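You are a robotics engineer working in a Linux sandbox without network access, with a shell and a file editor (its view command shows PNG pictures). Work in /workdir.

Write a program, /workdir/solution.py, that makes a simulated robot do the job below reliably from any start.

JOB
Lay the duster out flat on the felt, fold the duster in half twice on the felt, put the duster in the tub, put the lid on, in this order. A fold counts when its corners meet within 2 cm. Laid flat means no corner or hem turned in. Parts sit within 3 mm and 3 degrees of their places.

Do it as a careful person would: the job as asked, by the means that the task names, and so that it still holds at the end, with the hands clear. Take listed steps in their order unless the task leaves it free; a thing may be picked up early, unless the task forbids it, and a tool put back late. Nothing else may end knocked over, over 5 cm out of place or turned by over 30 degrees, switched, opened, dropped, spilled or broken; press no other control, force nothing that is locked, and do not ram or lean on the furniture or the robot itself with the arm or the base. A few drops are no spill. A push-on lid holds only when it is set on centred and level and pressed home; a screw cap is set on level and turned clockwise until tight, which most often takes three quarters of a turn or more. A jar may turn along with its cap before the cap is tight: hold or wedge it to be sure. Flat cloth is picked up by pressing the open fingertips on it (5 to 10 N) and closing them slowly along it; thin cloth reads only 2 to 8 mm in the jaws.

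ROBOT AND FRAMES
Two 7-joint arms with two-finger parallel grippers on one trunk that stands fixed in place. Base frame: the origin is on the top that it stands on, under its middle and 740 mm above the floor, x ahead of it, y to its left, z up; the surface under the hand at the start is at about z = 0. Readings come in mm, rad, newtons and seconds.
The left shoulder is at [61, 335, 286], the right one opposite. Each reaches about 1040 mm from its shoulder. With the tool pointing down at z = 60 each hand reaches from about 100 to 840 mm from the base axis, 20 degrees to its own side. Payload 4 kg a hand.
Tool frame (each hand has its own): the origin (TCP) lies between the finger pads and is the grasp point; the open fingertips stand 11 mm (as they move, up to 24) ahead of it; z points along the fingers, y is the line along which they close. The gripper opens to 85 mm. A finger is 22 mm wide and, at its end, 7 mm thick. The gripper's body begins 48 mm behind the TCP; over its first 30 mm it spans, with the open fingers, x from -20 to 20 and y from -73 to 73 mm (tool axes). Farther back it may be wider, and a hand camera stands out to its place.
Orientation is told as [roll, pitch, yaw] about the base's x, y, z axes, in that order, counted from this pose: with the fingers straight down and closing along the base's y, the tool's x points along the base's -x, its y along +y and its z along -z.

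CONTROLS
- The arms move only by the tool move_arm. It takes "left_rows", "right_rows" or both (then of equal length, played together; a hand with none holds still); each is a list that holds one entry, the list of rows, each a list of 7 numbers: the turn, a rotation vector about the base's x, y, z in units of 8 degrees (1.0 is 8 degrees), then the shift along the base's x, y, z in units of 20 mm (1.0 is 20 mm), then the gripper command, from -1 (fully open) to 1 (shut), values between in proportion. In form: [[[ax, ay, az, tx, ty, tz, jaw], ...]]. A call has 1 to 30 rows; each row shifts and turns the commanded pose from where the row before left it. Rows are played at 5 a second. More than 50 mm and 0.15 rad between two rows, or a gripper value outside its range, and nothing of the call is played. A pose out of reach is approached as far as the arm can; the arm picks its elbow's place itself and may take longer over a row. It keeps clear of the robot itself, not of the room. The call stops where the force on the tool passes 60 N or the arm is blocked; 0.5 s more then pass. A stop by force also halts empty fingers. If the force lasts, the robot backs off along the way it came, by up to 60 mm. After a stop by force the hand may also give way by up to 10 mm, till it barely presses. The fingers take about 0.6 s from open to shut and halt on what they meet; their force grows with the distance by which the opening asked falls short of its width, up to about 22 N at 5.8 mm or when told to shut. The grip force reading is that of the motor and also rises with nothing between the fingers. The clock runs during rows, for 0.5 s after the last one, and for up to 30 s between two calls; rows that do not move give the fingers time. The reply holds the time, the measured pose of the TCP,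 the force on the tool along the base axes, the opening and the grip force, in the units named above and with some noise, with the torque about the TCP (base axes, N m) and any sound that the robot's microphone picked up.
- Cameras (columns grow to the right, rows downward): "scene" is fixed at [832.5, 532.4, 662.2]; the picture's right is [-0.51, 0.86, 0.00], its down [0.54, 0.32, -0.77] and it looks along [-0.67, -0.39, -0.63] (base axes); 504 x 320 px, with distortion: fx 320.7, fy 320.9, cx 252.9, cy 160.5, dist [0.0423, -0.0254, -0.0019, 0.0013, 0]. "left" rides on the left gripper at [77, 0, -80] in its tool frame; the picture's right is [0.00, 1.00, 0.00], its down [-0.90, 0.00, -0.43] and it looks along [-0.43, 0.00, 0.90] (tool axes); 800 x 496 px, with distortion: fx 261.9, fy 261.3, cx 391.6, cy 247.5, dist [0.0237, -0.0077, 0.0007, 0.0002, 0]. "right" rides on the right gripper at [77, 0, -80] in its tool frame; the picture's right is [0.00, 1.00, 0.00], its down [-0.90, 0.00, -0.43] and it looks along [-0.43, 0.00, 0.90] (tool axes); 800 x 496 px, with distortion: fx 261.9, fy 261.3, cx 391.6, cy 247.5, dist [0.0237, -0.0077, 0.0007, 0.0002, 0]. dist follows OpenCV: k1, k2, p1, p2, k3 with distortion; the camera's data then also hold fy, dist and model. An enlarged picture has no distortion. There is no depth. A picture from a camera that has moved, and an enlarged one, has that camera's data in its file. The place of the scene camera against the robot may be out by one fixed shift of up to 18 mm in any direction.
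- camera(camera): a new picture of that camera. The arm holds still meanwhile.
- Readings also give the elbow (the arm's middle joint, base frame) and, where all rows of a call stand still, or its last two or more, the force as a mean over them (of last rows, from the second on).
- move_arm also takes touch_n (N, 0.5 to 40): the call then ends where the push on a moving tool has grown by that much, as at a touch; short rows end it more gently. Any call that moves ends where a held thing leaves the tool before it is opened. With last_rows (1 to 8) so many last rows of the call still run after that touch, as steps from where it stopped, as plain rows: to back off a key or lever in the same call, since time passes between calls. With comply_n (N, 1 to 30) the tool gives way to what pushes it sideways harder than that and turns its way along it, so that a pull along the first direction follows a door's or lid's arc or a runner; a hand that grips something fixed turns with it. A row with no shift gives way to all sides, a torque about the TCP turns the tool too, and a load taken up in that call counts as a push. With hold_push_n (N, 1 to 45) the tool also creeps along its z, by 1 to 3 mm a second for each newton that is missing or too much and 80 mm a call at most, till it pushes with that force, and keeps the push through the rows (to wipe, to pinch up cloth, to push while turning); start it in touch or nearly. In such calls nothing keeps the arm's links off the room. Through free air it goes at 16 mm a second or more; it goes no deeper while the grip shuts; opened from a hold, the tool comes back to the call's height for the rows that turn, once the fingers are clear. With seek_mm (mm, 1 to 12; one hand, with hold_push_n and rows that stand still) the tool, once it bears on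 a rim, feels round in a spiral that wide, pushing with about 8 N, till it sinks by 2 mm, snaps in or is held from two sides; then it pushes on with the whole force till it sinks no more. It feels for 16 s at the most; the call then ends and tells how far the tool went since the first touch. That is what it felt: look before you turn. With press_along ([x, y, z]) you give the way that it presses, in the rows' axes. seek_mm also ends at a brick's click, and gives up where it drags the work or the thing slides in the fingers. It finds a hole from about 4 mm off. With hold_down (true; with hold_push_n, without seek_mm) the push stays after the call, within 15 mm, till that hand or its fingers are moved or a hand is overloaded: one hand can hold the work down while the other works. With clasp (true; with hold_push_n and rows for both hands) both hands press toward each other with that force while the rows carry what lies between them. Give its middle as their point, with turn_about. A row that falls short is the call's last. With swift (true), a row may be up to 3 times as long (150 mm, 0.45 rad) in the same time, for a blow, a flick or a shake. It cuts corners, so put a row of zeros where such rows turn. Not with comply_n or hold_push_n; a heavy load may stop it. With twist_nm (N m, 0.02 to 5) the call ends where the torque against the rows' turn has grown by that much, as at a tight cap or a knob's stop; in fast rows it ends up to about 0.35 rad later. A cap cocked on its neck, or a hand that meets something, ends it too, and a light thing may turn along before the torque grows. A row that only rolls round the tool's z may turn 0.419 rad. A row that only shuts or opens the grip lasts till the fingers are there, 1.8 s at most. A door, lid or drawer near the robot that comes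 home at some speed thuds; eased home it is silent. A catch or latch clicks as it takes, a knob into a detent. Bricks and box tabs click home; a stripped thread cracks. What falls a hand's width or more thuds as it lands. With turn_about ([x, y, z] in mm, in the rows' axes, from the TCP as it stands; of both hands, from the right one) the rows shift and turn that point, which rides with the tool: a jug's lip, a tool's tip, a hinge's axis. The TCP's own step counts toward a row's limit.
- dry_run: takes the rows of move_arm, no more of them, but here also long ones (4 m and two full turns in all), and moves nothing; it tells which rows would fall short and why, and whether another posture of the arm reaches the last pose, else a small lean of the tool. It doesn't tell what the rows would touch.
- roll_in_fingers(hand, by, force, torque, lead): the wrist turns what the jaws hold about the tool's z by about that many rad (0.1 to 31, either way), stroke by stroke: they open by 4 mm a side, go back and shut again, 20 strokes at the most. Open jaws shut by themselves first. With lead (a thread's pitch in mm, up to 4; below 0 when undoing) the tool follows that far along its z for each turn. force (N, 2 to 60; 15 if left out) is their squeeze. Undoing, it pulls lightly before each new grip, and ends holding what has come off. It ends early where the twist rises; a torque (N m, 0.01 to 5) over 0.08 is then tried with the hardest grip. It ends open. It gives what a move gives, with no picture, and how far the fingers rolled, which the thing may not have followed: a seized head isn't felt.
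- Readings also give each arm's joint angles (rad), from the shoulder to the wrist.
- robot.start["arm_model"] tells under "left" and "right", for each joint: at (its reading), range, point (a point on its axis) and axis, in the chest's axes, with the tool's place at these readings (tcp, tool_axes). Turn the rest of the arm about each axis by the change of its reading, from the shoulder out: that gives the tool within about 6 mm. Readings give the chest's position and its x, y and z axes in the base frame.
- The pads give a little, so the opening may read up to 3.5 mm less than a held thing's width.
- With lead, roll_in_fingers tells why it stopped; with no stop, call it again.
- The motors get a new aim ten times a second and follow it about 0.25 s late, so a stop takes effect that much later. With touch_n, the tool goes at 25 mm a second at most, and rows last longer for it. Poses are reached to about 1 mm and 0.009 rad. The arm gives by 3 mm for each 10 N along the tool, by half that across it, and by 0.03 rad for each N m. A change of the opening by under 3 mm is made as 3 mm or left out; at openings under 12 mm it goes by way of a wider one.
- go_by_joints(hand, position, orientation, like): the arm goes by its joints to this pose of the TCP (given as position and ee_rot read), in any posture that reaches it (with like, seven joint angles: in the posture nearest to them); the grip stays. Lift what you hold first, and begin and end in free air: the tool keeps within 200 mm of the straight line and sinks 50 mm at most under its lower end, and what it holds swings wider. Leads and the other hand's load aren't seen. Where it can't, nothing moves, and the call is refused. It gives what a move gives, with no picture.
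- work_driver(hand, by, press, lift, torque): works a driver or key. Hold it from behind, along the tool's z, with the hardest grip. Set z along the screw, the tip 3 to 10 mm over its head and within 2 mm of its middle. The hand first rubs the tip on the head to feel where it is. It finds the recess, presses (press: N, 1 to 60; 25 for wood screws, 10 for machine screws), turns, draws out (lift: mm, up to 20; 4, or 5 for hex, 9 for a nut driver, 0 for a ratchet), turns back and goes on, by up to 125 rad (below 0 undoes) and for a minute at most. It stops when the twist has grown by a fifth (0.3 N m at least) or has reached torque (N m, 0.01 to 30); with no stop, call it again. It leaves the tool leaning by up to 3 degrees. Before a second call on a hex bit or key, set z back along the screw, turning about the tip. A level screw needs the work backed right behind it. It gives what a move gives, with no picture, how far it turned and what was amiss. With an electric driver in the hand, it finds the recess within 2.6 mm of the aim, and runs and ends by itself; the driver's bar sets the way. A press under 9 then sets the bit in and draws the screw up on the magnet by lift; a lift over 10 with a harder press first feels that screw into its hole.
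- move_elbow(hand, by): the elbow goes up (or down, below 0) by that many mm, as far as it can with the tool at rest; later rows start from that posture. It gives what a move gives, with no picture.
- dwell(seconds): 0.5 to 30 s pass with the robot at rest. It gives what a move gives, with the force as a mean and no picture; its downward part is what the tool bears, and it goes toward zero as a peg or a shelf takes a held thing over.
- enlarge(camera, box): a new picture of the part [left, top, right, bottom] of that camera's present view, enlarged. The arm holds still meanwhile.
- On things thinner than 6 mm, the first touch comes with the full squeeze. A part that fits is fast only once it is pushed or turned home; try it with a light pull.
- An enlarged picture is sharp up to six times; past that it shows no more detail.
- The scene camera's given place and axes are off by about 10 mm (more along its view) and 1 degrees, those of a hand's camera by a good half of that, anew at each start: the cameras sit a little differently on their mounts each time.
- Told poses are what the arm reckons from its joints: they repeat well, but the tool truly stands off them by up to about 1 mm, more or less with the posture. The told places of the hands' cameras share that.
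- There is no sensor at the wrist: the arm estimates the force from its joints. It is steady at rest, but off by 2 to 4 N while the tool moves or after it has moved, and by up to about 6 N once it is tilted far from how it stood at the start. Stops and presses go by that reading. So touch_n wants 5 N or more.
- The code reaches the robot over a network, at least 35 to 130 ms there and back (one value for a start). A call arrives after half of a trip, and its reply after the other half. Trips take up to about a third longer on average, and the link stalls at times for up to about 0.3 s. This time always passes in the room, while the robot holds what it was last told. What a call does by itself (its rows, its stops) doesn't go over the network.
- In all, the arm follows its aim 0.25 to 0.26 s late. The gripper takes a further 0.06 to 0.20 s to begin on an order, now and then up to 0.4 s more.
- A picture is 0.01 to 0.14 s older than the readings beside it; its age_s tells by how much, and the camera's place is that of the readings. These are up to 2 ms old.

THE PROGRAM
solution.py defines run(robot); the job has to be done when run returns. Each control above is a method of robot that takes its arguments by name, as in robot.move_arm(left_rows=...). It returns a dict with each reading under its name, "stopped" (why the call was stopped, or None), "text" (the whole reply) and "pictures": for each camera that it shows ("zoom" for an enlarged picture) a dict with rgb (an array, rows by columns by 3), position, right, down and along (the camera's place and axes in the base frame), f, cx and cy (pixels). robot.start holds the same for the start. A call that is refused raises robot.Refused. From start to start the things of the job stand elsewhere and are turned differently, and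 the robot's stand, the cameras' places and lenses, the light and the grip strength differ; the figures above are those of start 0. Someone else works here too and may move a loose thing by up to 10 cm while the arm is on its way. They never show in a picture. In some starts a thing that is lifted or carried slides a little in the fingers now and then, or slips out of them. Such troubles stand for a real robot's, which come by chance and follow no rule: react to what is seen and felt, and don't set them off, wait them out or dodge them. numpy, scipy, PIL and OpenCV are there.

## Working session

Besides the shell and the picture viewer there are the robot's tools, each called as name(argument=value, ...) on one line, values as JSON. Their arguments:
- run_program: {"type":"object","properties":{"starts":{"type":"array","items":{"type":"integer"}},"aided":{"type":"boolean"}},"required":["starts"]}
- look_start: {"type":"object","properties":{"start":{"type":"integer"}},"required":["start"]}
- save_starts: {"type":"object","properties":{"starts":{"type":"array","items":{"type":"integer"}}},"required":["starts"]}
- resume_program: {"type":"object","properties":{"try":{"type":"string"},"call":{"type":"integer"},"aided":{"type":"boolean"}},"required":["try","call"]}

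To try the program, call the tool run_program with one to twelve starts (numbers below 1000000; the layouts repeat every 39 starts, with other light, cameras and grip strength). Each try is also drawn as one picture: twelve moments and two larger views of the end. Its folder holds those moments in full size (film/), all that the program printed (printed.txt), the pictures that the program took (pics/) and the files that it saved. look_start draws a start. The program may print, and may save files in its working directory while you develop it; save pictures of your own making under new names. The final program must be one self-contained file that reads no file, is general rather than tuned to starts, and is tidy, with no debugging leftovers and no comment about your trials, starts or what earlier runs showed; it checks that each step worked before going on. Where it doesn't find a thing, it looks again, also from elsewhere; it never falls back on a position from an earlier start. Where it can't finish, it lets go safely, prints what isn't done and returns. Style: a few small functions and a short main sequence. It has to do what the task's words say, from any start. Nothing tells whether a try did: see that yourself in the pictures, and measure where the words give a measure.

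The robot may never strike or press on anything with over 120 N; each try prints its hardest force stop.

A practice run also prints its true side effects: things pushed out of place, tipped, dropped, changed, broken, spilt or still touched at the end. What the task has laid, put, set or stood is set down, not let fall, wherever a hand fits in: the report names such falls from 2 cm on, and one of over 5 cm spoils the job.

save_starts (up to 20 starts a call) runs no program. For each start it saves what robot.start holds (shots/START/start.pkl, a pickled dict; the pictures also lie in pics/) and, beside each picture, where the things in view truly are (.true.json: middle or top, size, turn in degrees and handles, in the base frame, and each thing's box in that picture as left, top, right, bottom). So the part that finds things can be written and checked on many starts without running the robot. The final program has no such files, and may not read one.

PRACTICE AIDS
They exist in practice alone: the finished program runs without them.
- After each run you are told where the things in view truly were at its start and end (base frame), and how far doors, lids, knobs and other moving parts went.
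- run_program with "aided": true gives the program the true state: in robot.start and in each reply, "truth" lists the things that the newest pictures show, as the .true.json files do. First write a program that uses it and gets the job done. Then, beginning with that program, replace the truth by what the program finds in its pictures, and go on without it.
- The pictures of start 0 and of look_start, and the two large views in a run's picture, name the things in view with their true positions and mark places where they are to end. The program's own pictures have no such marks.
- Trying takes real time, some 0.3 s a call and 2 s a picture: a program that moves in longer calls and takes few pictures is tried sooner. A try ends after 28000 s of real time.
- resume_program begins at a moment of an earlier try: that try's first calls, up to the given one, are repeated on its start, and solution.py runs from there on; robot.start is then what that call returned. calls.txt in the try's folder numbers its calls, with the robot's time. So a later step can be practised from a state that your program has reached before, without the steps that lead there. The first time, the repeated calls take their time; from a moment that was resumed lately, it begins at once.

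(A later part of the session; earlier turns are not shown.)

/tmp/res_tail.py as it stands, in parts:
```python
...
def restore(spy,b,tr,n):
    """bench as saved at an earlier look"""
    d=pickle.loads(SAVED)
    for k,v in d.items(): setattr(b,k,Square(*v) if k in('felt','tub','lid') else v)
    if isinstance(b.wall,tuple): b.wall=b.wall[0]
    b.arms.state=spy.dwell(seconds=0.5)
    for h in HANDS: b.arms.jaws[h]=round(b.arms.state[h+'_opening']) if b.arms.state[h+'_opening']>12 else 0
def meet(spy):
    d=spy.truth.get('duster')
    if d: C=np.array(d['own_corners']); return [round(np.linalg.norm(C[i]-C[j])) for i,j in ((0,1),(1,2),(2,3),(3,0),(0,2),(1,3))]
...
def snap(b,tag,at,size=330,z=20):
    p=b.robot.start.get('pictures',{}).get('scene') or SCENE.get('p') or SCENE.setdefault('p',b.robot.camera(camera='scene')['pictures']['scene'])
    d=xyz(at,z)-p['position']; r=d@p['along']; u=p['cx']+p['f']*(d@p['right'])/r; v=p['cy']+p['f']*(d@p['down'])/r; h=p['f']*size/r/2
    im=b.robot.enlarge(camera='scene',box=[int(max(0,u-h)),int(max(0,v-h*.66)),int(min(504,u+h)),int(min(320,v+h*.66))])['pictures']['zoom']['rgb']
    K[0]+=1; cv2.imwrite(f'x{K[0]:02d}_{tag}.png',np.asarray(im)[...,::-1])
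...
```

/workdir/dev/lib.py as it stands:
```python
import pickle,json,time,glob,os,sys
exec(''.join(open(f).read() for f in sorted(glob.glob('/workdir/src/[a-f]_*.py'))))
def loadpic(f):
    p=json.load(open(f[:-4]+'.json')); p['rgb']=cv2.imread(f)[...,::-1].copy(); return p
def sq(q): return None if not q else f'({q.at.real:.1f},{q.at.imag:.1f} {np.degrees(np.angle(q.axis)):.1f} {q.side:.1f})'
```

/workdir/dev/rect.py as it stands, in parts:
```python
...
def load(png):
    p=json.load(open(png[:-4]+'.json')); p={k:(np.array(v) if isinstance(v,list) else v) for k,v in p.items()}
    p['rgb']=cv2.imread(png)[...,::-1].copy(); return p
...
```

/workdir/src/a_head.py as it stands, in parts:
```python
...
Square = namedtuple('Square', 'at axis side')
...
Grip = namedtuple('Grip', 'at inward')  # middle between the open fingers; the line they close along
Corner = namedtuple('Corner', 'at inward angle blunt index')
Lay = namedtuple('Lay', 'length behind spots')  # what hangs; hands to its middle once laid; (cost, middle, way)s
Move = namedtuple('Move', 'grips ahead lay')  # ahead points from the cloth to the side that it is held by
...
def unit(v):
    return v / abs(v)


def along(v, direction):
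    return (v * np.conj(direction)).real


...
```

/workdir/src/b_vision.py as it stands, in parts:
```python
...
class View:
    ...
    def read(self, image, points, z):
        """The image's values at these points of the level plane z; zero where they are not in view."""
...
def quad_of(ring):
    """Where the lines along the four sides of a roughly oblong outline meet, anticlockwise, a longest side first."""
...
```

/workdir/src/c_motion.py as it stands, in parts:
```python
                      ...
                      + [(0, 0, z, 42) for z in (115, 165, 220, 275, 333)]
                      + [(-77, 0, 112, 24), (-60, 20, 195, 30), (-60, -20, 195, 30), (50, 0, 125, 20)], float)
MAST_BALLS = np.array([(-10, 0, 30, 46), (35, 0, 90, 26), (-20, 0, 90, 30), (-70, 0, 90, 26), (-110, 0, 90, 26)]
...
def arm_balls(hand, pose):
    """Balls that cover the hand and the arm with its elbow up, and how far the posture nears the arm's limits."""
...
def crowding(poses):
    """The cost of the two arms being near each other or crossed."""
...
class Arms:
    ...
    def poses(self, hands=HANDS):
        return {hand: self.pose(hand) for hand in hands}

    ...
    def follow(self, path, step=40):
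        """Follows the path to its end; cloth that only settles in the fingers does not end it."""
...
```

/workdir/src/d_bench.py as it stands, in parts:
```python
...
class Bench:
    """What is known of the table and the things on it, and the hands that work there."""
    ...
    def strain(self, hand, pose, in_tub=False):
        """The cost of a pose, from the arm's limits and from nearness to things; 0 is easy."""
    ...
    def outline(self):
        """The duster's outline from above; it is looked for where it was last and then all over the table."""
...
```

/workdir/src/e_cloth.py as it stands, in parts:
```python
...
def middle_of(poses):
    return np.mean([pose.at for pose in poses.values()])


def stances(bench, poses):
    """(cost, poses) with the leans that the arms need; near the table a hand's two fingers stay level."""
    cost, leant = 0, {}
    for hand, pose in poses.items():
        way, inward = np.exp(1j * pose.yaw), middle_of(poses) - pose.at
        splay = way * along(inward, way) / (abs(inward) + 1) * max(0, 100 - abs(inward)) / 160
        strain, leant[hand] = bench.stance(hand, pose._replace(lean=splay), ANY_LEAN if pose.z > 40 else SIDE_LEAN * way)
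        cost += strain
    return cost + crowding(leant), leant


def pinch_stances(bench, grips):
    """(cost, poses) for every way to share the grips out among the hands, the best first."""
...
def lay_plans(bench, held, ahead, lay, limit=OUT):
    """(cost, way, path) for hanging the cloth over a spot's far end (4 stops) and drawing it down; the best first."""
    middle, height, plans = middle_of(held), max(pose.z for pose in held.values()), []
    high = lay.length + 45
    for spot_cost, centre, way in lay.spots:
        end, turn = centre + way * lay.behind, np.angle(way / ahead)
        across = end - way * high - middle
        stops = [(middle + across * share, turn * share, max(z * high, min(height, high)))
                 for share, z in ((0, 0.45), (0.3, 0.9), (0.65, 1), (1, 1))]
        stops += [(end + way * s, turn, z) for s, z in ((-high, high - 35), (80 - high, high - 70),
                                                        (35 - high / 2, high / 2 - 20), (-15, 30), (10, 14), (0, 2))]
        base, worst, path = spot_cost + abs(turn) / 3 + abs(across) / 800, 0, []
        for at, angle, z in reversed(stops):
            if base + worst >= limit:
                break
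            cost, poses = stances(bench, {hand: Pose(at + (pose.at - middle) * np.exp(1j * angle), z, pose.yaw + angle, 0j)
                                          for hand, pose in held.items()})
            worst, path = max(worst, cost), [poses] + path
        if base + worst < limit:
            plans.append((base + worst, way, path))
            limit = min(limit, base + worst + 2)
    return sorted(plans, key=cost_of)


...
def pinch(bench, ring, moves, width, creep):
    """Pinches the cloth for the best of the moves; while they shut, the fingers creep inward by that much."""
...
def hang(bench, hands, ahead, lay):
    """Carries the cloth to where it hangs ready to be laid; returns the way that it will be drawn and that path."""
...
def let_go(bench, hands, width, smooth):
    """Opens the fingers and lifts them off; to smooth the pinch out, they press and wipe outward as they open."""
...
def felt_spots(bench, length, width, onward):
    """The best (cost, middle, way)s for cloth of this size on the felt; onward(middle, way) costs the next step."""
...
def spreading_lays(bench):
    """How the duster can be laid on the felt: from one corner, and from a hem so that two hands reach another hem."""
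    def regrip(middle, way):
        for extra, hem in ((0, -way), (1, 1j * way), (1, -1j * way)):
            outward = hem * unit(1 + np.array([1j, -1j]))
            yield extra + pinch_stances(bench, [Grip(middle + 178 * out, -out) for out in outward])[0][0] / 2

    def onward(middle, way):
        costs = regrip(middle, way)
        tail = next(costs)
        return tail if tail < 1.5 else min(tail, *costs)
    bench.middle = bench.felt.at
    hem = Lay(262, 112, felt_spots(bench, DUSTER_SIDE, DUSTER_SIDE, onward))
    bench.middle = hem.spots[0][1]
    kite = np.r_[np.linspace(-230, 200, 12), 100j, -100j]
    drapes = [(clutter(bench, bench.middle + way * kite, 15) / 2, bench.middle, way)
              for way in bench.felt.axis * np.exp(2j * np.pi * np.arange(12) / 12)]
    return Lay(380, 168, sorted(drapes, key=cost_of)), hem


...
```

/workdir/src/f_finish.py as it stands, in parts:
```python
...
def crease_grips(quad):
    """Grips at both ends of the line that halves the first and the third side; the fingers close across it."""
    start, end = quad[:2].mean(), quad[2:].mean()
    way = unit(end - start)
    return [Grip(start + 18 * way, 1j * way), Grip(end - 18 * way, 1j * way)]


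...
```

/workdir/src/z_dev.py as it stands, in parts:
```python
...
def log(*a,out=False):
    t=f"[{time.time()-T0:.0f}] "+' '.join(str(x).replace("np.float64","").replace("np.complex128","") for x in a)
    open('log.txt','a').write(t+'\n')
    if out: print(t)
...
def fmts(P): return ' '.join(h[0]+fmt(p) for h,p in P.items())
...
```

```bash
cd /workdir; cat src/f_finish.py src/z_dev.py; cat dev/build.sh dev/res.sh dev/r3.py dev/e3.py dev/common.py
```

```text
# ---------------------------------------------------------------- folding, stowing and closing

FOLD_WIDTH = 50


def crease_grips(quad):
    """Grips at both ends of the line that halves the first and the third side; the fingers close across it."""
    start, end = quad[:2].mean(), quad[2:].mean()
    way = unit(end - start)
    return [Grip(start + 18 * way, 1j * way), Grip(end - 18 * way, 1j * way)]


def fold(bench, ring, quads, spots):
    """Lifts the duster by the line that halves it, so that the halves hang together, and lays them down."""
    lay = Lay(147, 75, spots)
    moves = [(0, Move(grips, grips[0].inward * side, lay)) for grips in map(crease_grips, quads) for side in (1, -1)]
    move, hands = pinch(bench, ring, moves, FOLD_WIDTH, 0)
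    way, path = hang(bench, hands, move.ahead, lay)
    bench.arms.follow(path, 20)
    let_go(bench, hands, 40, 0)
    return way, bench.outline()


def fold_twice(bench, ring):
    """Folds the flat duster in half twice; returns its outline and the way that the last fold faces."""
    half = DUSTER_SIDE / 2

    def refold(middle, way):
        return pinch_stances(bench, [Grip(middle + side * 58 * way, 1j * way) for side in (1, -1)])[0][0] / 2

    def facing_tub(middle, way):
        return abs(np.angle((bench.tub.at - middle) / way)) * 2
    quad = quad_of(ring)
    _, ring = fold(bench, ring, [quad, np.roll(quad, 1)], felt_spots(bench, half, DUSTER_SIDE, refold))
    way, ring = fold(bench, ring, [quad_of(ring)], felt_spots(bench, half, half, facing_tub))
    return ring, way


def lid_plans(bench):
    """(cost, hand, pose at the knob, pose over the tub), the best first."""
    lid, tub, plans = bench.lid, bench.tub, []
    turns = [turn for turn in np.angle(tub.axis / lid.axis * QUARTERS) if abs(turn) < 2]
    for hand, way, lean, turn in product(HANDS, np.exp(2j * np.pi * np.arange(12) / 12), SIDE_LEAN, turns):
        yaw = wound(hand, lid.at, np.angle(way))
        pick, place = (backed_off(Pose(at, z + 8 * abs(lean), yaw + angle, lean * way * np.exp(1j * angle)), -12)
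                       for at, z, angle in ((lid.at, 24, 0), (tub.at, 24 + SEATED_LID.top - LID.top, turn)))
        cost = bench.strain(hand, pick._replace(z=80)) + bench.strain(hand, place._replace(z=80)) + 8 * lean ** 2 + abs(turn) / 2
        plans.append((cost + (hand not in bench.mounts) + abs(tub.at - SHOULDER[hand]) / 500, hand, pick, place))
    return sorted(plans, key=cost_of)


# ---- dev tail
import time, pickle, sys, traceback
T0=time.time(); REC=[]
def log(*a,out=False):
    t=f"[{time.time()-T0:.0f}] "+' '.join(str(x).replace("np.float64","").replace("np.complex128","") for x in a)
    open('log.txt','a').write(t+'\n')
    if out: print(t)
def fmt(p): return f'({p.at.real:.0f},{p.at.imag:.0f},{p.z:.0f} y{np.degrees(p.yaw):.0f} l{np.degrees(abs(p.lean)):.0f})'
def fmts(P): return ' '.join(h[0]+fmt(p) for h,p in P.items())
class Spy:
    def __init__(s,r): s.r=r; s.start=r.start; s.Refused=r.Refused; s.truth={}; s.n=0; s.t=0
    def __getattr__(s,name):
        f=getattr(s.r,name)
        def g(**k):
            s.n+=1
            try: r=f(**k)
            except s.Refused as e: log(s.n,'REFUSED',name,e); raise
            s.t=r.get('t',s.t)
            if name in('camera','enlarge'): s.truth.update({t['name']:t for t in r.get('truth',[])})
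            if name=='dry_run':
                for key in r:
                    if 'fall short' in key: log(s.n,'dry',key[:5],r[key].split("(",1)[-1][:60])
            elif r.get('stopped'): log(s.n,'touch' if 'as much as' in r['stopped'] else 'STOP',r['stopped'][11:30 if 'as much as' in r['stopped'] else 100])
            if name=='move_elbow': log(s.n,'elbow',k['hand'],r[k['hand']+'_elbow'])
            return r
        return g
def sq(q): return None if not q else f'({q.at.real:.1f},{q.at.imag:.1f} {np.degrees(np.angle(q.axis)):.1f} {q.side:.1f})'
def save(): pickle.dump(REC,open('rec.pkl','wb'))
_bm=best_move
def best_move(bench,moves):
    t=time.time(); r=_bm(bench,moves); d=[c for c,m in moves if m is r[0]][0]
    log(f'  move doubt {d:.1f}',fmts(r[1]),'->',fmts(r[2][-1]),f'{time.time()-t:.1f}s'); REC[-1]['grips']=[g.at for g in r[0].grips]; save(); return r
_st=stretch
def stretch(bench,sure):
    a=bench.arms; s0=abs(a.pose('left').at-a.pose('right').at); _st(bench,sure); r=abs(a.pose("left").at-a.pose("right").at); log(f"  stretch {int(sure)} {s0:.0f}->{r:.0f}",a.state['left_opening'],a.state['right_opening']); return r
_pi=pinch
def pinch(bench,*a,**k):
    r=_pi(bench,*a,**k); A=bench.arms; log('  pinched n',bench.robot.n,[(h[0],A.state[h+'_opening'],round(A.pose(h).z,1),A.state[h+'_contact_force'][2]) for h in HANDS if A.jaws[h]==0]); return r
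_ld=Bench.look_down
def look_down(s,*a,**k): s.lastview=_ld(s,*a,**k); return s.lastview
Bench.look_down=look_down
_ol=Bench.outline
def outline(b):
    ring=_ol(b); spy=b.robot
    d=spy.truth.get('duster',{}); cs=corners_of(ring); v=b.lastview
    P=grid(ring.mean(),260,1.0,b.felt.axis)[::-1]
    REC.append(dict(ring=ring,truth=d,img=v.read(v.rgb,P,2).astype(np.uint8),P0=P[0,0],ax=b.felt.axis,n=spy.n)); save()
    pickle.dump({k:v for k,v in vars(b).items() if k in('wall','mounts','duster','last_held','middle')} | {k:tuple(getattr(b,k)) for k in ('felt','tub','lid')},open(f'bench{spy.n}.pkl','wb'))
    log(f'#{len(REC)} n{spy.n} t{spy.t:.0f} area {area(ring)/297**2:.3f} open',d.get('lies_open'),[(round(np.degrees(c.angle)),round(c.blunt)) for c in cs] if len(cs)<6 else len(cs))
    return ring
Bench.outline=outline
def run(robot):
    spy=Spy(robot); b=Bench(spy)
    try: test(spy,b)
    except Exception as e:
        log('EXC',repr(e),[(f.name,f.lineno) for f in traceback.extract_tb(e.__traceback__)][1:],out=True)
    log('end t',spy.t,'calls',spy.n,[round(area(r['ring'])/297**2,2) for r in REC],out=True)
#!/bin/bash
cd /workdir/src; cat a_head.py b_vision.py c_motion.py d_bench.py $(ls e_*.py f_*.py 2>/dev/null) z_dev.py $1 > /workdir/solution.py; python -c "exec(open('/workdir/solution.py').read())"
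#!/bin/bash
# res.sh TRY N file : build a program that resumes with the bench saved at call N
cd /workdir; python -c "print('SAVED=',open('runs/$1/bench$2.pkl','rb').read())" > /tmp/res_tail.py; cat dev/resume.py dev/common.py $3 >> /tmp/res_tail.py; dev/build.sh /tmp/res_tail.py
def meet(spy):
    d=spy.truth.get('duster')
    if d: C=np.array(d['own_corners']); return [round(np.linalg.norm(C[i]-C[j])) for i,j in ((0,1),(1,2),(2,3),(3,0),(0,2),(1,3))]
_fo=fold
def fold(bench,*a):
    way,ring=_fo(bench,*a); q=quad_of(ring); log('FOLD n',bench.robot.n,'way',np.round(way,3),'sides',np.round(abs(np.roll(q,-1)-q)),meet(bench.robot),out=True); return way,ring
_sd=set_down
def set_down(b): log('HITCH',sys.exc_info()[1]); _sd(b)
def test(spy,b):
    survey(b); ring=flatten(b); log('FLAT')
    fold_twice(b,ring)
ROUNDS=10
def test(spy,b):
    restore(spy,b,0,0); ring=b.outline(); A=b.arms; q=quad_of(ring); c=ring.mean()
    G=crease_grips(q); P=pinch_stances(b,G)[0][1]; log(fmts(P),out=True)
    A.jaws.update(left=50,right=50); b.go({h:backed_off(p,70) for h,p in P.items()})
    log([(l,A.can_follow([{h:p._replace(lean=unit(c-p.at)*l,z=20,at=c+unit(p.at-c)*54) for h,p in P.items()}])) for l in (0,0.05,0.1,0.15,0.2)],out=True)
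    lay=Lay(147,75,[(0,c+G[0].inward*s*40,G[0].inward*s) for s in (1,-1) if along(G[0].inward*s,b.felt.axis)>0])
    move,hands=pinch(b,ring,[(0,Move(G,lay.spots[0][2],lay))],50,0); log(A.state['left_opening'],A.state['right_opening'],out=True); snap(b,'pinched',c+22-28j)
    way,path=hang(b,hands,move.ahead,lay); snap(b,'hang',middle_of(A.poses())+22-28j,400,110)
    A.follow(path,20); snap(b,'laid',b.duster+22-28j); let_go(b,hands,40,0); ring=b.outline(); snap(b,'free',b.duster+22-28j); log(meet(spy),out=True)
def meet(spy):
    d=spy.truth.get('duster')
    if d: C=np.array(d['own_corners']); return [round(np.linalg.norm(C[i]-C[j])) for i,j in ((0,1),(1,2),(2,3),(3,0),(0,2),(1,3))]
_fo=fold
def fold(bench,*a):
    way,ring=_fo(bench,*a); q=quad_of(ring); log('FOLD n',bench.robot.n,'way',np.round(way,3),'sides',np.round(abs(np.roll(q,-1)-q)),meet(bench.robot),out=True); return way,ring
_sd=set_down
def set_down(b): log('HITCH',sys.exc_info()[1]); _sd(b)
K=[0]
def snap(b,tag,at,size=330,z=20):
    p=b.robot.start.get('pictures',{}).get('scene') or SCENE.get('p') or SCENE.setdefault('p',b.robot.camera(camera='scene')['pictures']['scene'])
    d=xyz(at,z)-p['position']; r=d@p['along']; u=p['cx']+p['f']*(d@p['right'])/r; v=p['cy']+p['f']*(d@p['down'])/r; h=p['f']*size/r/2
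    im=b.robot.enlarge(camera='scene',box=[int(max(0,u-h)),int(max(0,v-h*.66)),int(min(504,u+h)),int(min(320,v+h*.66))])['pictures']['zoom']['rgb']
    K[0]+=1; cv2.imwrite(f'x{K[0]:02d}_{tag}.png',np.asarray(im)[...,::-1])
SCENE={}
```

View /workdir/start0/pics/000_scene.png

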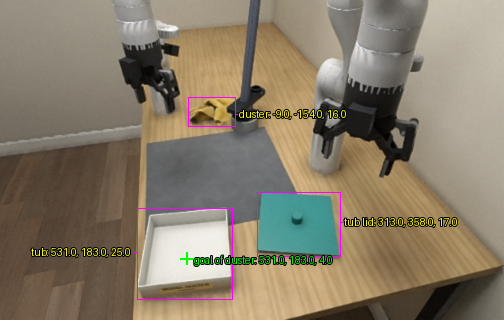

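```bash
cd /workdir; cat dev/resume.py dev/mont.py dev/rec.py dev/lg.sh; ls runs | tail -30; cat runs/028*/log.txt; cat runs/027*/log.txt
```

```text
def restore(spy,b,tr,n):
    """bench as saved at an earlier look"""
    d=pickle.loads(SAVED)
    for k,v in d.items(): setattr(b,k,Square(*v) if k in('felt','tub','lid') else v)
    if isinstance(b.wall,tuple): b.wall=b.wall[0]
    b.arms.state=spy.dwell(seconds=0.5)
    for h in HANDS: b.arms.jaws[h]=round(b.arms.state[h+'_opening']) if b.arms.state[h+'_opening']>12 else 0
import sys,glob,cv2,numpy as np
d=sys.argv[1]; pat=sys.argv[2] if len(sys.argv)>2 else 'x*.png'; cols=int(sys.argv[3]) if len(sys.argv)>3 else 3
import os
if not os.path.isdir(d): d=sorted(glob.glob(f'/workdir/runs/{d}*'))[-1]
fs=sorted(glob.glob(d+'/'+pat)); W=int(sys.argv[4]) if len(sys.argv)>4 else 520; H=int(W*0.68); ims=[]
for f in fs:
    im=cv2.imread(f); k=min(W/im.shape[1],H/im.shape[0]); im=cv2.resize(im,None,fx=k,fy=k,interpolation=cv2.INTER_AREA)
    o=np.zeros((H,W,3),np.uint8); o[:im.shape[0],:im.shape[1]]=im[:H,:W]; cv2.putText(o,os.path.basename(f)[:-4],(3,H-5),0,0.4,(0,255,255),1); ims.append(o)
while len(ims)%cols: ims.append(np.zeros((H,W,3),np.uint8))
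cv2.imwrite('/workdir/view/m.png',np.vstack([np.hstack(ims[i:i+cols]) for i in range(0,len(ims),cols)]))
# rec.py RUN starts [first last] : montage of recorded looks
exec(open('/workdir/dev/lib.py').read())
run=sys.argv[1]; W=int(os.environ.get('W',250)); cols=int(os.environ.get('C',8)); ims=[]
for s in sys.argv[2].split(','):
    s,_,sel=s.partition(':')
    R=pickle.load(open(glob.glob(f'/workdir/runs/{run}_*start{s}*/rec.pkl')[0] if s else glob.glob(f'/workdir/runs/{run}*/rec.pkl')[0],'rb')); idx=list(range(len(R)))
    if sel: a,_,b=sel.partition('-'); idx=idx[int(a)-1:int(b or a)]
    for i in idx:
        r=R[i]; im=np.ascontiguousarray(r['img'][...,::-1]); n=im.shape[0]
        im=np.clip((im.astype(float)-30)*1.35,0,255).astype(np.uint8)
        px=lambda p:(int(round(((p-r['P0'])/r['ax']).real)),int(round(-((p-r['P0'])/r['ax']).imag)))
        for k,c in enumerate(r['truth'].get('own_corners',[])): cv2.circle(im,px(complex(*c[:2])),7,(0,0,255),2)
        for g in r.get('grips',[]): cv2.drawMarker(im,px(g),(255,0,0),cv2.MARKER_CROSS,22,3)
        m=r['ring'].mean(); x,y=px(m); h=int(os.environ.get('H',235)); im=cv2.copyMakeBorder(im,400,400,400,400,0)[y+400-h:y+400+h,x+400-h:x+400+h]
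        im=cv2.resize(im,(W,W),interpolation=cv2.INTER_AREA); cv2.putText(im,f"{s}#{i+1} {area(r['ring'])/297**2:.2f} {r.get('tag','')}",(3,13),0,0.45,(255,255,255),1); ims.append(im)
    while len(ims)%cols and not os.environ.get('PACK'): ims.append(np.zeros((W,W,3),np.uint8))
while len(ims)%cols: ims.append(np.zeros((W,W,3),np.uint8))
cv2.imwrite('/workdir/view/m.png',np.vstack([np.hstack(ims[i:i+cols]) for i in range(0,len(ims),cols)]))
#!/bin/bash
# lg.sh RUN starts...
r=$1; shift; for s in "$@"; do echo == $s; grep -a -E '#|pinched|stretch|HITCH|STOP|FOLD|EXC' /workdir/runs/${r}_start$s/log.txt | cut -d' ' -f2- | tr -d "()'" | sed 's/ open .*//; s/ area//; s/ t[0-9]* / /; s/pinched n//; s/, [0-9.-]*, [0-9.-]*\([],]\)/\1/g; s/the //g; s/force on tool passed its limit at//; s/readings are.*//; s/stretch/st/; s/did not get there.*//' | tr '\n' ' ' | sed 's/#/\n#/g' | tr -s ' '| cut -c1-190; done
021_start7
021_start8
021_start9
022_start0
022_start1
022_start32
022_start4
022_start8
022_start9
023_start0
023_start2
023_start3
023_start5
023_start8
023_start9
024_start0
024_start2
024_start3
024_start5
024_start8
024_start9
025_start0
025_start10
025_start11
025_start2
025_start3
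025_start9
026_start10
027_start2
028_start2
[3] #1 n4 t230 area 0.498 open 0.5 [(93, 6), (94, 4), (102, -1), (84, 1)]
[3] r(457,263,0 y-221 l15) l(383,327,0 y-41 l8)
[10] [(0, True), (0.05, True), (0.1, True), (0.15, True), (0.2, True)]
[10] EXC Hitch('the duster lies out of reach') [('test', 1044), ('pinch', 995), ('pinch', 728), ('best_move', 988), ('best_move', 721)]
[10] end t 239.7 calls 12 [(0.5)]
[303] #1 n4 t230 area 0.497 open 0.5 [(96, 5), (94, 4), (101, -1), (83, 2)]
[322] vert6 10.8 10.8 2.1
[374] vert14 5.9 3.5 1.8
[387] 23 STOP row 3 (right hand): the held thing left the tool; the commanded pose is now the measured 
[387] EXC Hitch('the right hand did not get there: stopped in row 3 (right hand): the held thing left the tool; the commanded pose is now the measured one') [('test', 1034), ('probe', 1028), ('follow', 398)]
[387] end t 275.5 calls 23 [(0.5)]
```

```bash
cd /workdir; python - <<'E'
import re
p='src/c_motion.py'; s=open(p).read()
s=s.replace("""+ [(-77, 0, 112, 24), (-60, 20, 195, 30), (-60, -20, 195, 30), (50, 0, 125, 20)], float)""","""+ [(-77, 0, 112, 24), (-60, 20, 195, 30), (-60, -20, 195, 30)], float)""")
open(p,'w').write(s)
p='src/e_cloth.py'; s=open(p).read()
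s=s.replace("max(0, 100 - abs(inward)) / 160","max(0, 100 - abs(inward)) / 800")
open(p,'w').write(s)
E
cat > dev/e3.py <<'E'
def test(spy,b):
    restore(spy,b,0,0); ring=b.outline(); A=b.arms; q=quad_of(ring); c=ring.mean()
    G=crease_grips(q); P=pinch_stances(b,G); log([(round(c_,1),fmts(p)) for c_,p in P[:3]],out=True)
    lay=Lay(147,75,[(0,c+G[0].inward*s*40,G[0].inward*s) for s in (1,-1) if along(G[0].inward*s,b.felt.axis)>0])
    move,hands=pinch(b,ring,[(0,Move(G,lay.spots[0][2],lay))],50,0); log(A.state['left_opening'],A.state['right_opening'],out=True); snap(b,'pinched',c+22-28j)
    way,path=hang(b,hands,move.ahead,lay); snap(b,'hang',middle_of(A.poses())+22-28j,400,110)
    A.follow(path,20); snap(b,'laid',b.duster+22-28j); let_go(b,hands,40,0); ring=b.outline(); snap(b,'free',b.duster+22-28j); log(meet(spy),out=True)
E
dev/res.sh 025_start2 107 dev/e3.py
```

```text
(no output)
```

resume_program(try="025_start2", call=107, aided=true)

```text
start 2: the program ran to its end; ended at 230 s after 4 calls; force stops 0; side effects: none; picture: runs/029_start2/film.png
truly, at the start (base frame, mm): duster middle [199.0, 77.0, 17.0], its own corners [[311.0, 62.0, 5.0], [261.0, -10.0, 6.0], [125.0, 131.0, 1.0], [252.0, 153.0, 4.0]], 29% lying open; felt top [474.0, 276.0, 0.0], turned 45.0 degrees; duster tub top [768.0, 477.0, 4.0], turned 46.0 degrees; tub middle [768.0, 477.0, 25.0], turned 46.0 degrees; tub lid middle [545.0, 630.0, 17.0], turned -54.0 degrees
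truly, at the end (base frame, mm): duster middle [421.0, 294.0, 3.0], its own corners [[377.0, 144.0, 1.0], [370.0, 146.0, 1.0], [572.0, 359.0, 2.0], [570.0, 352.0, 1.0]], 50% lying open; felt top [474.0, 276.0, 0.0], turned 45.0 degrees; duster tub top [768.0, 477.0, 4.0], turned 46.0 degrees; tub middle [768.0, 477.0, 25.0], turned 46.0 degrees; tub lid middle [545.0, 630.0, 17.0], turned -54.0 degrees
[4] [((2.7), 'r(458,262,0 y-221 l10) l(380,330,0 y-41 l3)'), ((11.8), 'r(458,262,0 y-221 l10) l(380,330,0 y-221 l3)'), ((11.9), 'r(458,262,0 y-41 l10) l(380,330,0 y-41 l3)')]
[4] EXC Hitch('the duster lies out of reach') [('test', 1042), ('pinch', 995), ('pinch', 728), ('best_move', 988), ('best_move', 721)]
[4] end t 229.5 calls 4 [(0.5)]
```

```bash
cd /workdir; cat runs/029*/log.txt; python dev/mont.py 029 'x*.png' 2 600
```

```text
[4] #1 n4 t230 area 0.498 open 0.5 [(93, 6), (94, 4), (102, -1), (84, 1)]
[4] [((2.7), 'r(458,262,0 y-221 l10) l(380,330,0 y-41 l3)'), ((11.8), 'r(458,262,0 y-221 l10) l(380,330,0 y-221 l3)'), ((11.9), 'r(458,262,0 y-41 l10) l(380,330,0 y-41 l3)')]
[4] EXC Hitch('the duster lies out of reach') [('test', 1042), ('pinch', 995), ('pinch', 728), ('best_move', 988), ('best_move', 721)]
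[4] end t 229.5 calls 4 [(0.5)]Traceback (most recent call last):
  File "/workdir/dev/mont.py", line 10, in <module>
    cv2.imwrite('/workdir/view/m.png',np.vstack([np.hstack(ims[i:i+cols]) for i in range(0,len(ims),cols)]))
                                      ~~~~~~~~~^^^^^^^^^^^^^^^^^^^^^^^^^^^^^^^^^^^^^^^^^^^^^^^^^^^^^^^^^^^^
    return _nx.concatenate(arrs, 0, dtype=dtype, casting=casting)
           ~~~~~~~~~~~~~~~^^^^^^^^^^^^^^^^^^^^^^^^^^^^^^^^^^^^^^^
ValueError: need at least one array to concatenate
```

View /workdir/view/m.png

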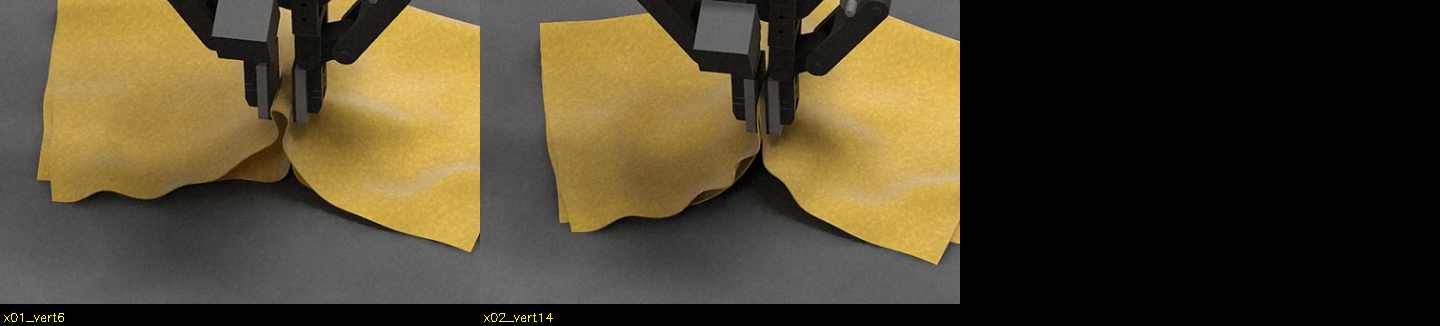

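```bash
cd /workdir; cat dev/lib.py; cat > /tmp/t1.py <<'E'
exec(open('/workdir/dev/lib.py').read())
d=pickle.load(open('/workdir/runs/029_start2/bench4.pkl','rb')); R=pickle.load(open('/workdir/runs/029_start2/rec.pkl','rb'))
class Rb: start={}
b=Bench(Rb())
for k,v in d.items(): setattr(b,k,Square(*v) if k in('felt','tub','lid') else v)
print(b.wall,b.felt)
ring=R[0]['ring']; q=quad_of(ring); c=ring.mean(); G=crease_grips(q)
P=pinch_stances(b,G)[0][1]
def show(P): print([(h,np.round(p.at),round(p.z),round(np.degrees(p.yaw)),round(np.degrees(abs(p.lean))),round(b.strain(h,p),1),np.round(arm_balls(h,p)[1],1)) for h,p in P.items()],crowding(P))
show(P)
lay=Lay(147,75,[(0,c+G[0].inward*s*40,G[0].inward*s) for s in (1,-1) if along(G[0].inward*s,b.felt.axis)>0])
for cost,way,path in lay_plans(b,P,lay.spots[0][2],lay,1000):
    print(cost)
    for s in path: show(s)
E
python /tmp/t1.py
```

```text
import pickle,json,time,glob,os,sys
exec(''.join(open(f).read() for f in sorted(glob.glob('/workdir/src/[a-f]_*.py'))))
def loadpic(f):
    p=json.load(open(f[:-4]+'.json')); p['rgb']=cv2.imread(f)[...,::-1].copy(); return p
def sq(q): return None if not q else f'({q.at.real:.1f},{q.at.imag:.1f} {np.degrees(np.angle(q.axis)):.1f} {q.side:.1f})'
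(-0.7116774993270557+0.7025063252039718j) Square(at=(473.11193263183736+275.7870423328084j), axis=np.complex128(0.7025063252039718+0.7116774993270557j), side=420)
[('right', np.complex128(458+262j), 0, -221, 10, np.float64(1.7), array([  1.3, -27.5,  -8.5, -17.8,  -2.9,  -7.5])), ('left', np.complex128(380+330j), 0, -41, 3, np.float64(1.0), array([-39.1,  -0.6, -27.5, -10.9,   1. , -11.9]))] 0
183.37095492522215
[('right', np.complex128(458+262j), 86, -221, 6, 0, array([ -0. , -26.6,  -9. , -16.7,  -2.3,  -6.9])), ('left', np.complex128(380+330j), 86, -41, 11, np.float64(0.0), array([-36.5,  -2.3, -21.3,  -7.4,   0.2, -11.1]))] 0
[('right', np.complex128(442+244j), 173, -221, 6, 0, array([ -0.1, -26.6,  -7. , -15.6,  -2.3,  -6.9])), ('left', np.complex128(365+312j), 173, -41, 11, np.float64(0.2), array([-33.9,  -4.1, -16.5,  -3.7,   0.4, -11.3]))] 0
[('right', np.complex128(425+223j), 192, -221, 6, 0, array([ -2.1, -25.3,  -7.8, -14.6,  -2.3,  -6.9])), ('left', np.complex128(347+291j), 192, -41, 20, 0, array([-34.5,  -3.7, -14.8,  -3.1,  -0.1, -10.8]))] 0
[('right', np.complex128(407+202j), 192, -221, 3, 0, array([ -2.1, -25.3,  -6.4, -14.5,  -2.6,  -7.2])), ('left', np.complex128(329+270j), 192, -41, 20, np.float64(0.1), array([-36.2,  -2.6, -15.2,  -2.2,   0.2, -11.1]))] 0
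[('right', np.complex128(407+202j), 157, -221, 3, 0, array([ -3.2, -24.5,  -8. , -14.7,  -2.6,  -7.2])), ('left', np.complex128(329+270j), 157, -41, 20, np.float64(0.1), array([-38.3,  -1.1, -17.4,  -3.5,   0.2, -11.1]))] 0
[('right', np.complex128(459+262j), 122, -221, 8, 0, array([ -0.9, -26.1,  -9.7, -16. ,  -2.5,  -7.1])), ('left', np.complex128(382+330j), 122, -41, 11, np.float64(0.0), array([-34.9,  -3.4, -19.2,  -6.1,   0.2, -11.1]))] 0
[('right', np.complex128(493+301j), 76, -221, 16, 0, array([ -1.3, -25.8, -13.6, -16.6,  -2.4,  -7. ])), ('left', np.complex128(415+368j), 76, -41, 10, 0, array([-30.7,  -6.2, -19.1,  -9.3,  -0.1, -10.8]))] 0
[('right', np.complex128(523+335j), 30, -221, 17, np.float64(124.0), array([ 11.1, -34.1,  -3.4, -18.4,  -3.2,  -7.8])), ('left', np.complex128(445+403j), 30, -41, 3, np.float64(0.0), array([-31.4,  -5.7, -23.2, -10.8,   0. , -10.9]))] 0
[('right', np.complex128(540+354j), 14, -221, 17, np.float64(182.9), array([ 13.5, -35.7,  -3.7, -18.4,  -3.2,  -7.8])), ('left', np.complex128(462+422j), 14, -41, 3, 0, array([-29.7,  -6.9, -23.2, -11.7,  -0.1, -10.7]))] 0
[('right', np.complex128(533+347j), 2, -221, 17, np.float64(155.5), array([ 12.5, -35. ,  -4. , -18.4,  -3.2,  -7.8])), ('left', np.complex128(455+414j), 2, -41, 3, 0, array([-30.7,  -6.2, -24.1, -11.9,  -0.1, -10.8]))] 0
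```

```bash
cd /workdir; cat > dev/e3.py <<'E'
def test(spy,b):
    restore(spy,b,0,0); ring=b.outline(); A=b.arms; q=quad_of(ring); c=ring.mean(); half=148.5
    def facing_tub(middle, way):
        return abs(np.angle((b.tub.at - middle) / way)) * 2
    lay=Lay(147,75,felt_spots(b, half, half, facing_tub)); G=crease_grips(q)
    move,hands=pinch(b,ring,[(0,Move(G,G[0].inward*s,lay)) for s in (1,-1)],50,0); log(A.state['left_opening'],A.state['right_opening'],out=True); snap(b,'pinched',c+22-28j)
    way,path=hang(b,hands,move.ahead,lay); snap(b,'hang',middle_of(A.poses())+22-28j,400,110)
    A.follow(path,20); snap(b,'laid',b.duster+22-28j); let_go(b,hands,40,0); ring=b.outline(); snap(b,'free',b.duster+22-28j); log(meet(spy),way,out=True)
E
dev/res.sh 025_start2 107 dev/e3.py
```

```text
(no output)
```

resume_program(try="025_start2", call=107, aided=true)

```text
start 2: the program ran to its end; ended at 273 s after 26 calls; force stops 0; side effects: none; picture: runs/030_start2/film.png
truly, at the start (base frame, mm): duster middle [199.0, 77.0, 17.0], its own corners [[311.0, 62.0, 5.0], [261.0, -10.0, 6.0], [125.0, 131.0, 1.0], [252.0, 153.0, 4.0]], 29% lying open; felt top [474.0, 276.0, 0.0], turned 45.0 degrees; duster tub top [768.0, 477.0, 4.0], turned 46.0 degrees; tub middle [768.0, 477.0, 25.0], turned 46.0 degrees; tub lid middle [545.0, 630.0, 17.0], turned -54.0 degrees
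truly, at the end (base frame, mm): duster middle [494.0, 194.0, 6.0], its own corners [[413.0, 146.0, 1.0], [408.0, 152.0, 1.0], [414.0, 132.0, 1.0], [439.0, 143.0, 1.0]], 26% lying open; felt top [474.0, 276.0, 0.0], turned 45.0 degrees; duster tub top [768.0, 477.0, 4.0], turned 46.0 degrees; tub middle [768.0, 477.0, 25.0], turned 46.0 degrees; tub lid middle [545.0, 630.0, 17.0], turned -54.0 degrees
[38] 4.8 9.2
[81] [8, 21, 27, 26, 14, 32] (0.9999789721702163+0.006484999413874919j)
[81] end t 272.5 calls 26 [(0.5), (0.25)]
```

```bash
cd /workdir; cat runs/030*/log.txt; python dev/mont.py 030 'x*.png' 2 600
```

```text
[4] #1 n4 t229 area 0.498 open 0.5 [(93, 6), (94, 4), (102, -1), (84, 1)]
[4]   move doubt 0.0 r(458,262,0 y-221 l10) l(380,330,0 y-41 l3) -> r(433,268,2 y-240 l3) l(380,357,2 y-60 l3) 0.5s
[38]   pinched n 12 [('l', 4.8, (2.3), 5.2), ('r', 9.2, (3.7), 6.4)]
[38] 4.8 9.2
[43] 15 dry left  row 7: the arm would meet the other arm; short by 8.0 mm and
[80] #2 n25 t272 area 0.245 open 0.26 [(90, -2), (126, -5), (88, 4), (100, 3)]
[81] [8, 21, 27, 26, 14, 32] (0.9999789721702163+0.006484999413874919j)
[81] end t 272.5 calls 26 [(0.5), (0.25)]
```

View /workdir/view/m.png

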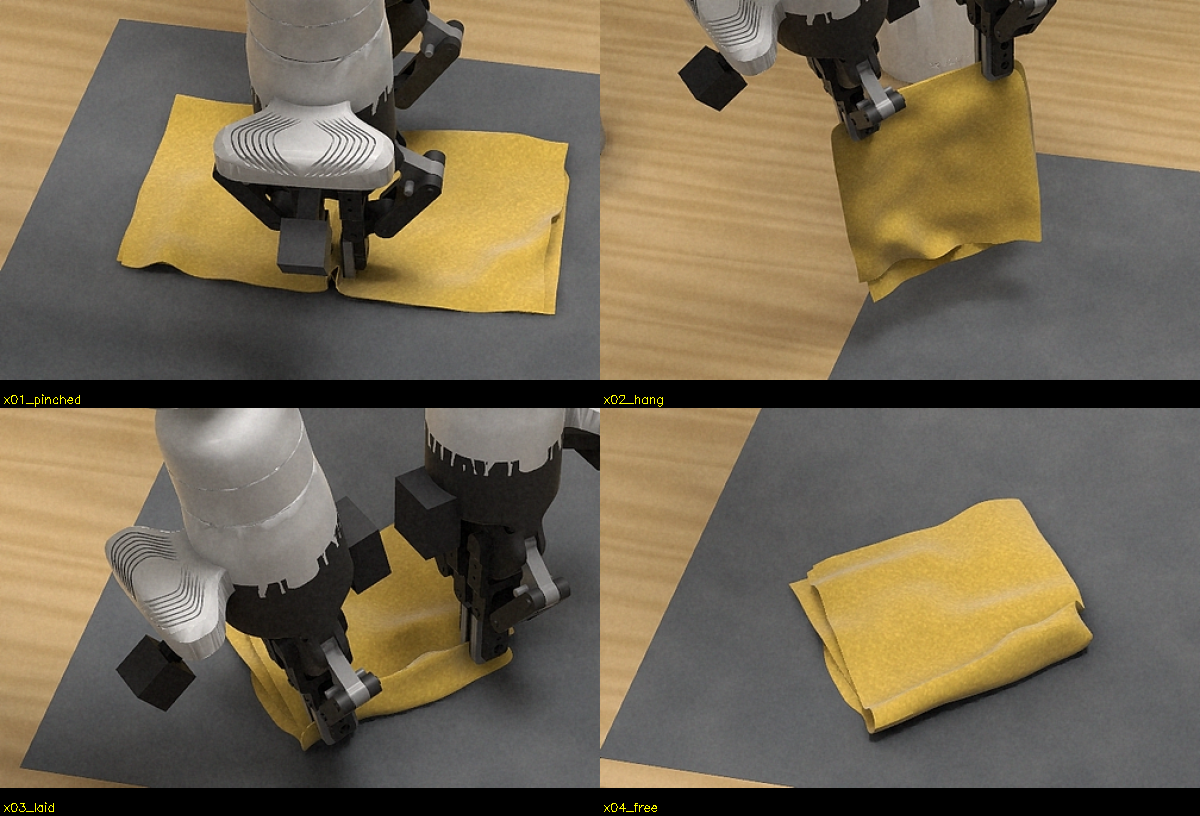

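```bash
cd /workdir; cat >> dev/common.py <<'E'
def rel(b,way,tag):
    """true corners in the frame of the way, from the hands' middle"""
    d=b.robot.truth.get('duster'); C=np.array(d['own_corners']); P=(C[:,0]+1j*C[:,1]); m=P.mean(); Q=(P-m)/way
    log(tag,'along',np.round(Q.real).astype(int).tolist(),'across',np.round(Q.imag).astype(int).tolist(),'z',C[:,2].astype(int).tolist(),'max',max(meet(b.robot)),out=True)
E
cat > dev/e4.py <<'E'
def test(spy,b):
    restore(spy,b,0,0); ring=b.outline(); A=b.arms; q=quad_of(ring); c=ring.mean(); half=148.5
    def facing_tub(middle, way):
        return abs(np.angle((b.tub.at - middle) / way)) * 2
    lay=Lay(147,75,felt_spots(b, half, half, facing_tub)); G=crease_grips(q)
    rel(b,G[0].inward,'before')
    _rub=A.rub; A.rub=lambda s,o,f,st:_rub(s,o,F,st)
    move,hands=pinch(b,ring,[(0,Move(G,G[0].inward*s,lay)) for s in (1,-1)],W,0); log(A.state['left_opening'],A.state['right_opening'],out=True); snap(b,'pinched',c+22-28j); rel(b,G[0].inward,'pinched')
    way,path=hang(b,hands,move.ahead,lay); snap(b,'hang',middle_of(A.poses())+22-28j,400,110); rel(b,way,'hang'); log(A.state['left_opening'],A.state['right_opening'],out=True)
    A.follow(path,20); snap(b,'laid',b.duster+22-28j); rel(b,way,'laid'); let_go(b,hands,40,0); snap(b,'free',b.duster+22-28j); rel(b,way,'free')
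E
(cat dev/e4.py; echo "W,F=38,10") > /tmp/e.py; dev/res.sh 025_start2 107 /tmp/e.py
```

```text
(no output)
```

resume_program(try="025_start2", call=107, aided=true)

```text
start 2: the program ran to its end; ended at 270 s after 22 calls; force stops 0; side effects: none; picture: runs/031_start2/film.png
truly, at the start (base frame, mm): duster middle [199.0, 77.0, 17.0], its own corners [[311.0, 62.0, 5.0], [261.0, -10.0, 6.0], [125.0, 131.0, 1.0], [252.0, 153.0, 4.0]], 29% lying open; felt top [474.0, 276.0, 0.0], turned 45.0 degrees; duster tub top [768.0, 477.0, 4.0], turned 46.0 degrees; tub middle [768.0, 477.0, 25.0], turned 46.0 degrees; tub lid middle [545.0, 630.0, 17.0], turned -54.0 degrees
truly, at the end (base frame, mm): duster middle [350.0, 276.0, 5.0], its own corners [[320.0, 183.0, 2.0], [311.0, 186.0, 1.0], [331.0, 179.0, 1.0], [347.0, 185.0, 3.0]], 26% lying open; felt top [474.0, 276.0, 0.0], turned 45.0 degrees; duster tub top [768.0, 477.0, 4.0], turned 46.0 degrees; tub middle [768.0, 477.0, 25.0], turned 46.0 degrees; tub lid middle [545.0, 630.0, 17.0], turned -54.0 degrees
[3] before along [143, 146, -148, -141] across [-2, -9, 4, 7] z [1, 1, 2, 1] max 294
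[39] 3.3 3.3
[41] pinched along [127, 132, -132, -127] across [-3, -8, 5, 5] z [2, 1, 2, 3] max 264
[52] hang along [-12, -18, 16, 14] across [-3, 13, -6, -4] z [61, 49, 52, 58] max 39
[52] 2.0 2.9
[73] laid along [-7, -13, 2, 17] across [3, 10, -6, -8] z [2, 1, 2, 3] max 35
[81] free along [-6, -13, 1, 18] across [3, 11, -6, -8] z [2, 1, 1, 3] max 36
[81] end t 269.8 calls 22 [(0.5)]
```

```bash
cd /workdir; python dev/mont.py 031 'x*.png' 2 600
```

```text
(no output)
```

View /workdir/view/m.png

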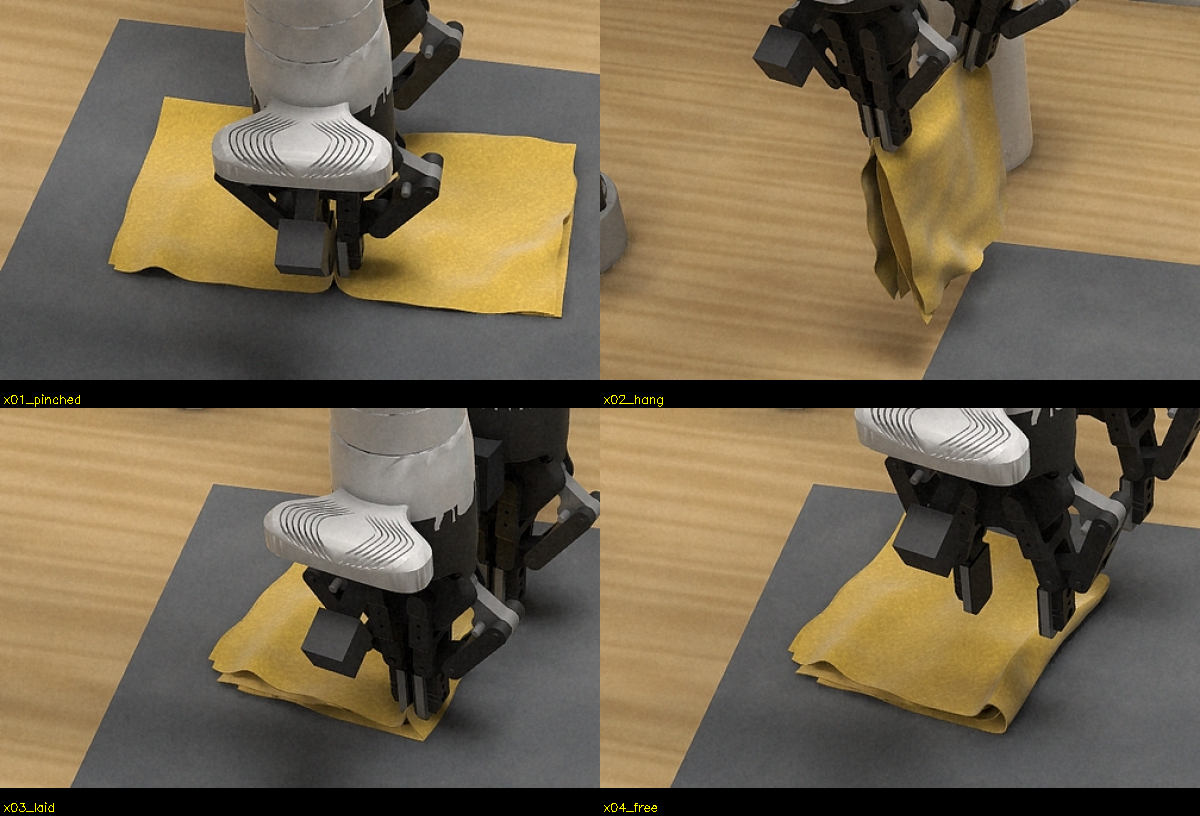

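```bash
cd /workdir; python - <<'E'
p='src/a_head.py'; s=open(p).read()
s=s.replace("Lay = namedtuple('Lay', 'length behind spots')  # what hangs; hands to its middle once laid; (cost, middle, way)s","Lay = namedtuple('Lay', 'length run behind spots')  # what hangs; how far it is drawn; hands to its middle; (cost, middle, way)s")
open(p,'w').write(s)
p='src/e_cloth.py'; s=open(p).read()
s=s.replace("across = end - way * high - middle","across = end - way * lay.run - middle")
s=s.replace("""((-high, high - 35), (80 - high, high - 70),
                                                        (35 - high / 2, high / 2 - 20), (-15, 30), (10, 14), (0, 2))]""","""((-lay.run, high - 35), (80 - lay.run, high - 70), (35 + high / 2 - lay.run, high / 2 - 20),
                                                        (high - lay.run - 15, 30), (10, 14), (0, 2))]""")
s=s.replace("Lay(262, 112,","Lay(262, 307, 112,").replace("Lay(380, 168,","Lay(380, 425, 168,")
open(p,'w').write(s)
p='src/f_finish.py'; s=open(p).read()
s=s.replace("Lay(147, 75,","Lay(147, 240, 75,")
open(p,'w').write(s)
E
cat > dev/e4.py <<'E'
def test(spy,b):
    restore(spy,b,0,0); ring=b.outline(); A=b.arms; q=quad_of(ring); c=ring.mean(); half=148.5
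    def facing_tub(middle, way):
        return abs(np.angle((b.tub.at - middle) / way)) * 2
    lay=Lay(147,RUN,75,felt_spots(b, half, half, facing_tub))
    C=np.array(spy.truth['duster']['own_corners'])@[1,1j,0]
    if abs(q[0]-C).min()>60: q=np.roll(q,2)
    log('quad',np.round(q),'true',C,out=True)
    w=1j*unit(q[1]-q[0]); m=q[:2].mean(); depth=along(q[2:].mean()-m,w)
    G=[Grip(m+18*w,1j*w),Grip(m+(depth-18)*w,1j*w)]
    rel(b,G[0].inward,'before')
    _rub=A.rub; A.rub=lambda s,o,f,st:_rub(s,o,F,st)
    move,hands=pinch(b,ring,[(0,Move(G,G[0].inward*s,lay)) for s in (1,-1)],W,0); log(A.state['left_opening'],A.state['right_opening'],out=True)
    way,path=hang(b,hands,move.ahead,lay); snap(b,'hang',middle_of(A.poses())+22-28j,400,110); rel(b,way,'hang'); log(A.state['left_opening'],A.state['right_opening'],out=True)
    A.follow(path[:-1],20); snap(b,'taut',b.duster+22-28j); rel(b,way,'taut');A.follow(path[-1:],20); snap(b,'laid',b.duster+22-28j); let_go(b,hands,40,0); snap(b,'free',b.duster+22-28j); rel(b,way,'free')
E
(cat dev/e4.py; echo "W,F,RUN=38,10,245") > /tmp/e.py; dev/res.sh 025_start2 107 /tmp/e.py
```

```text
(no output)
```

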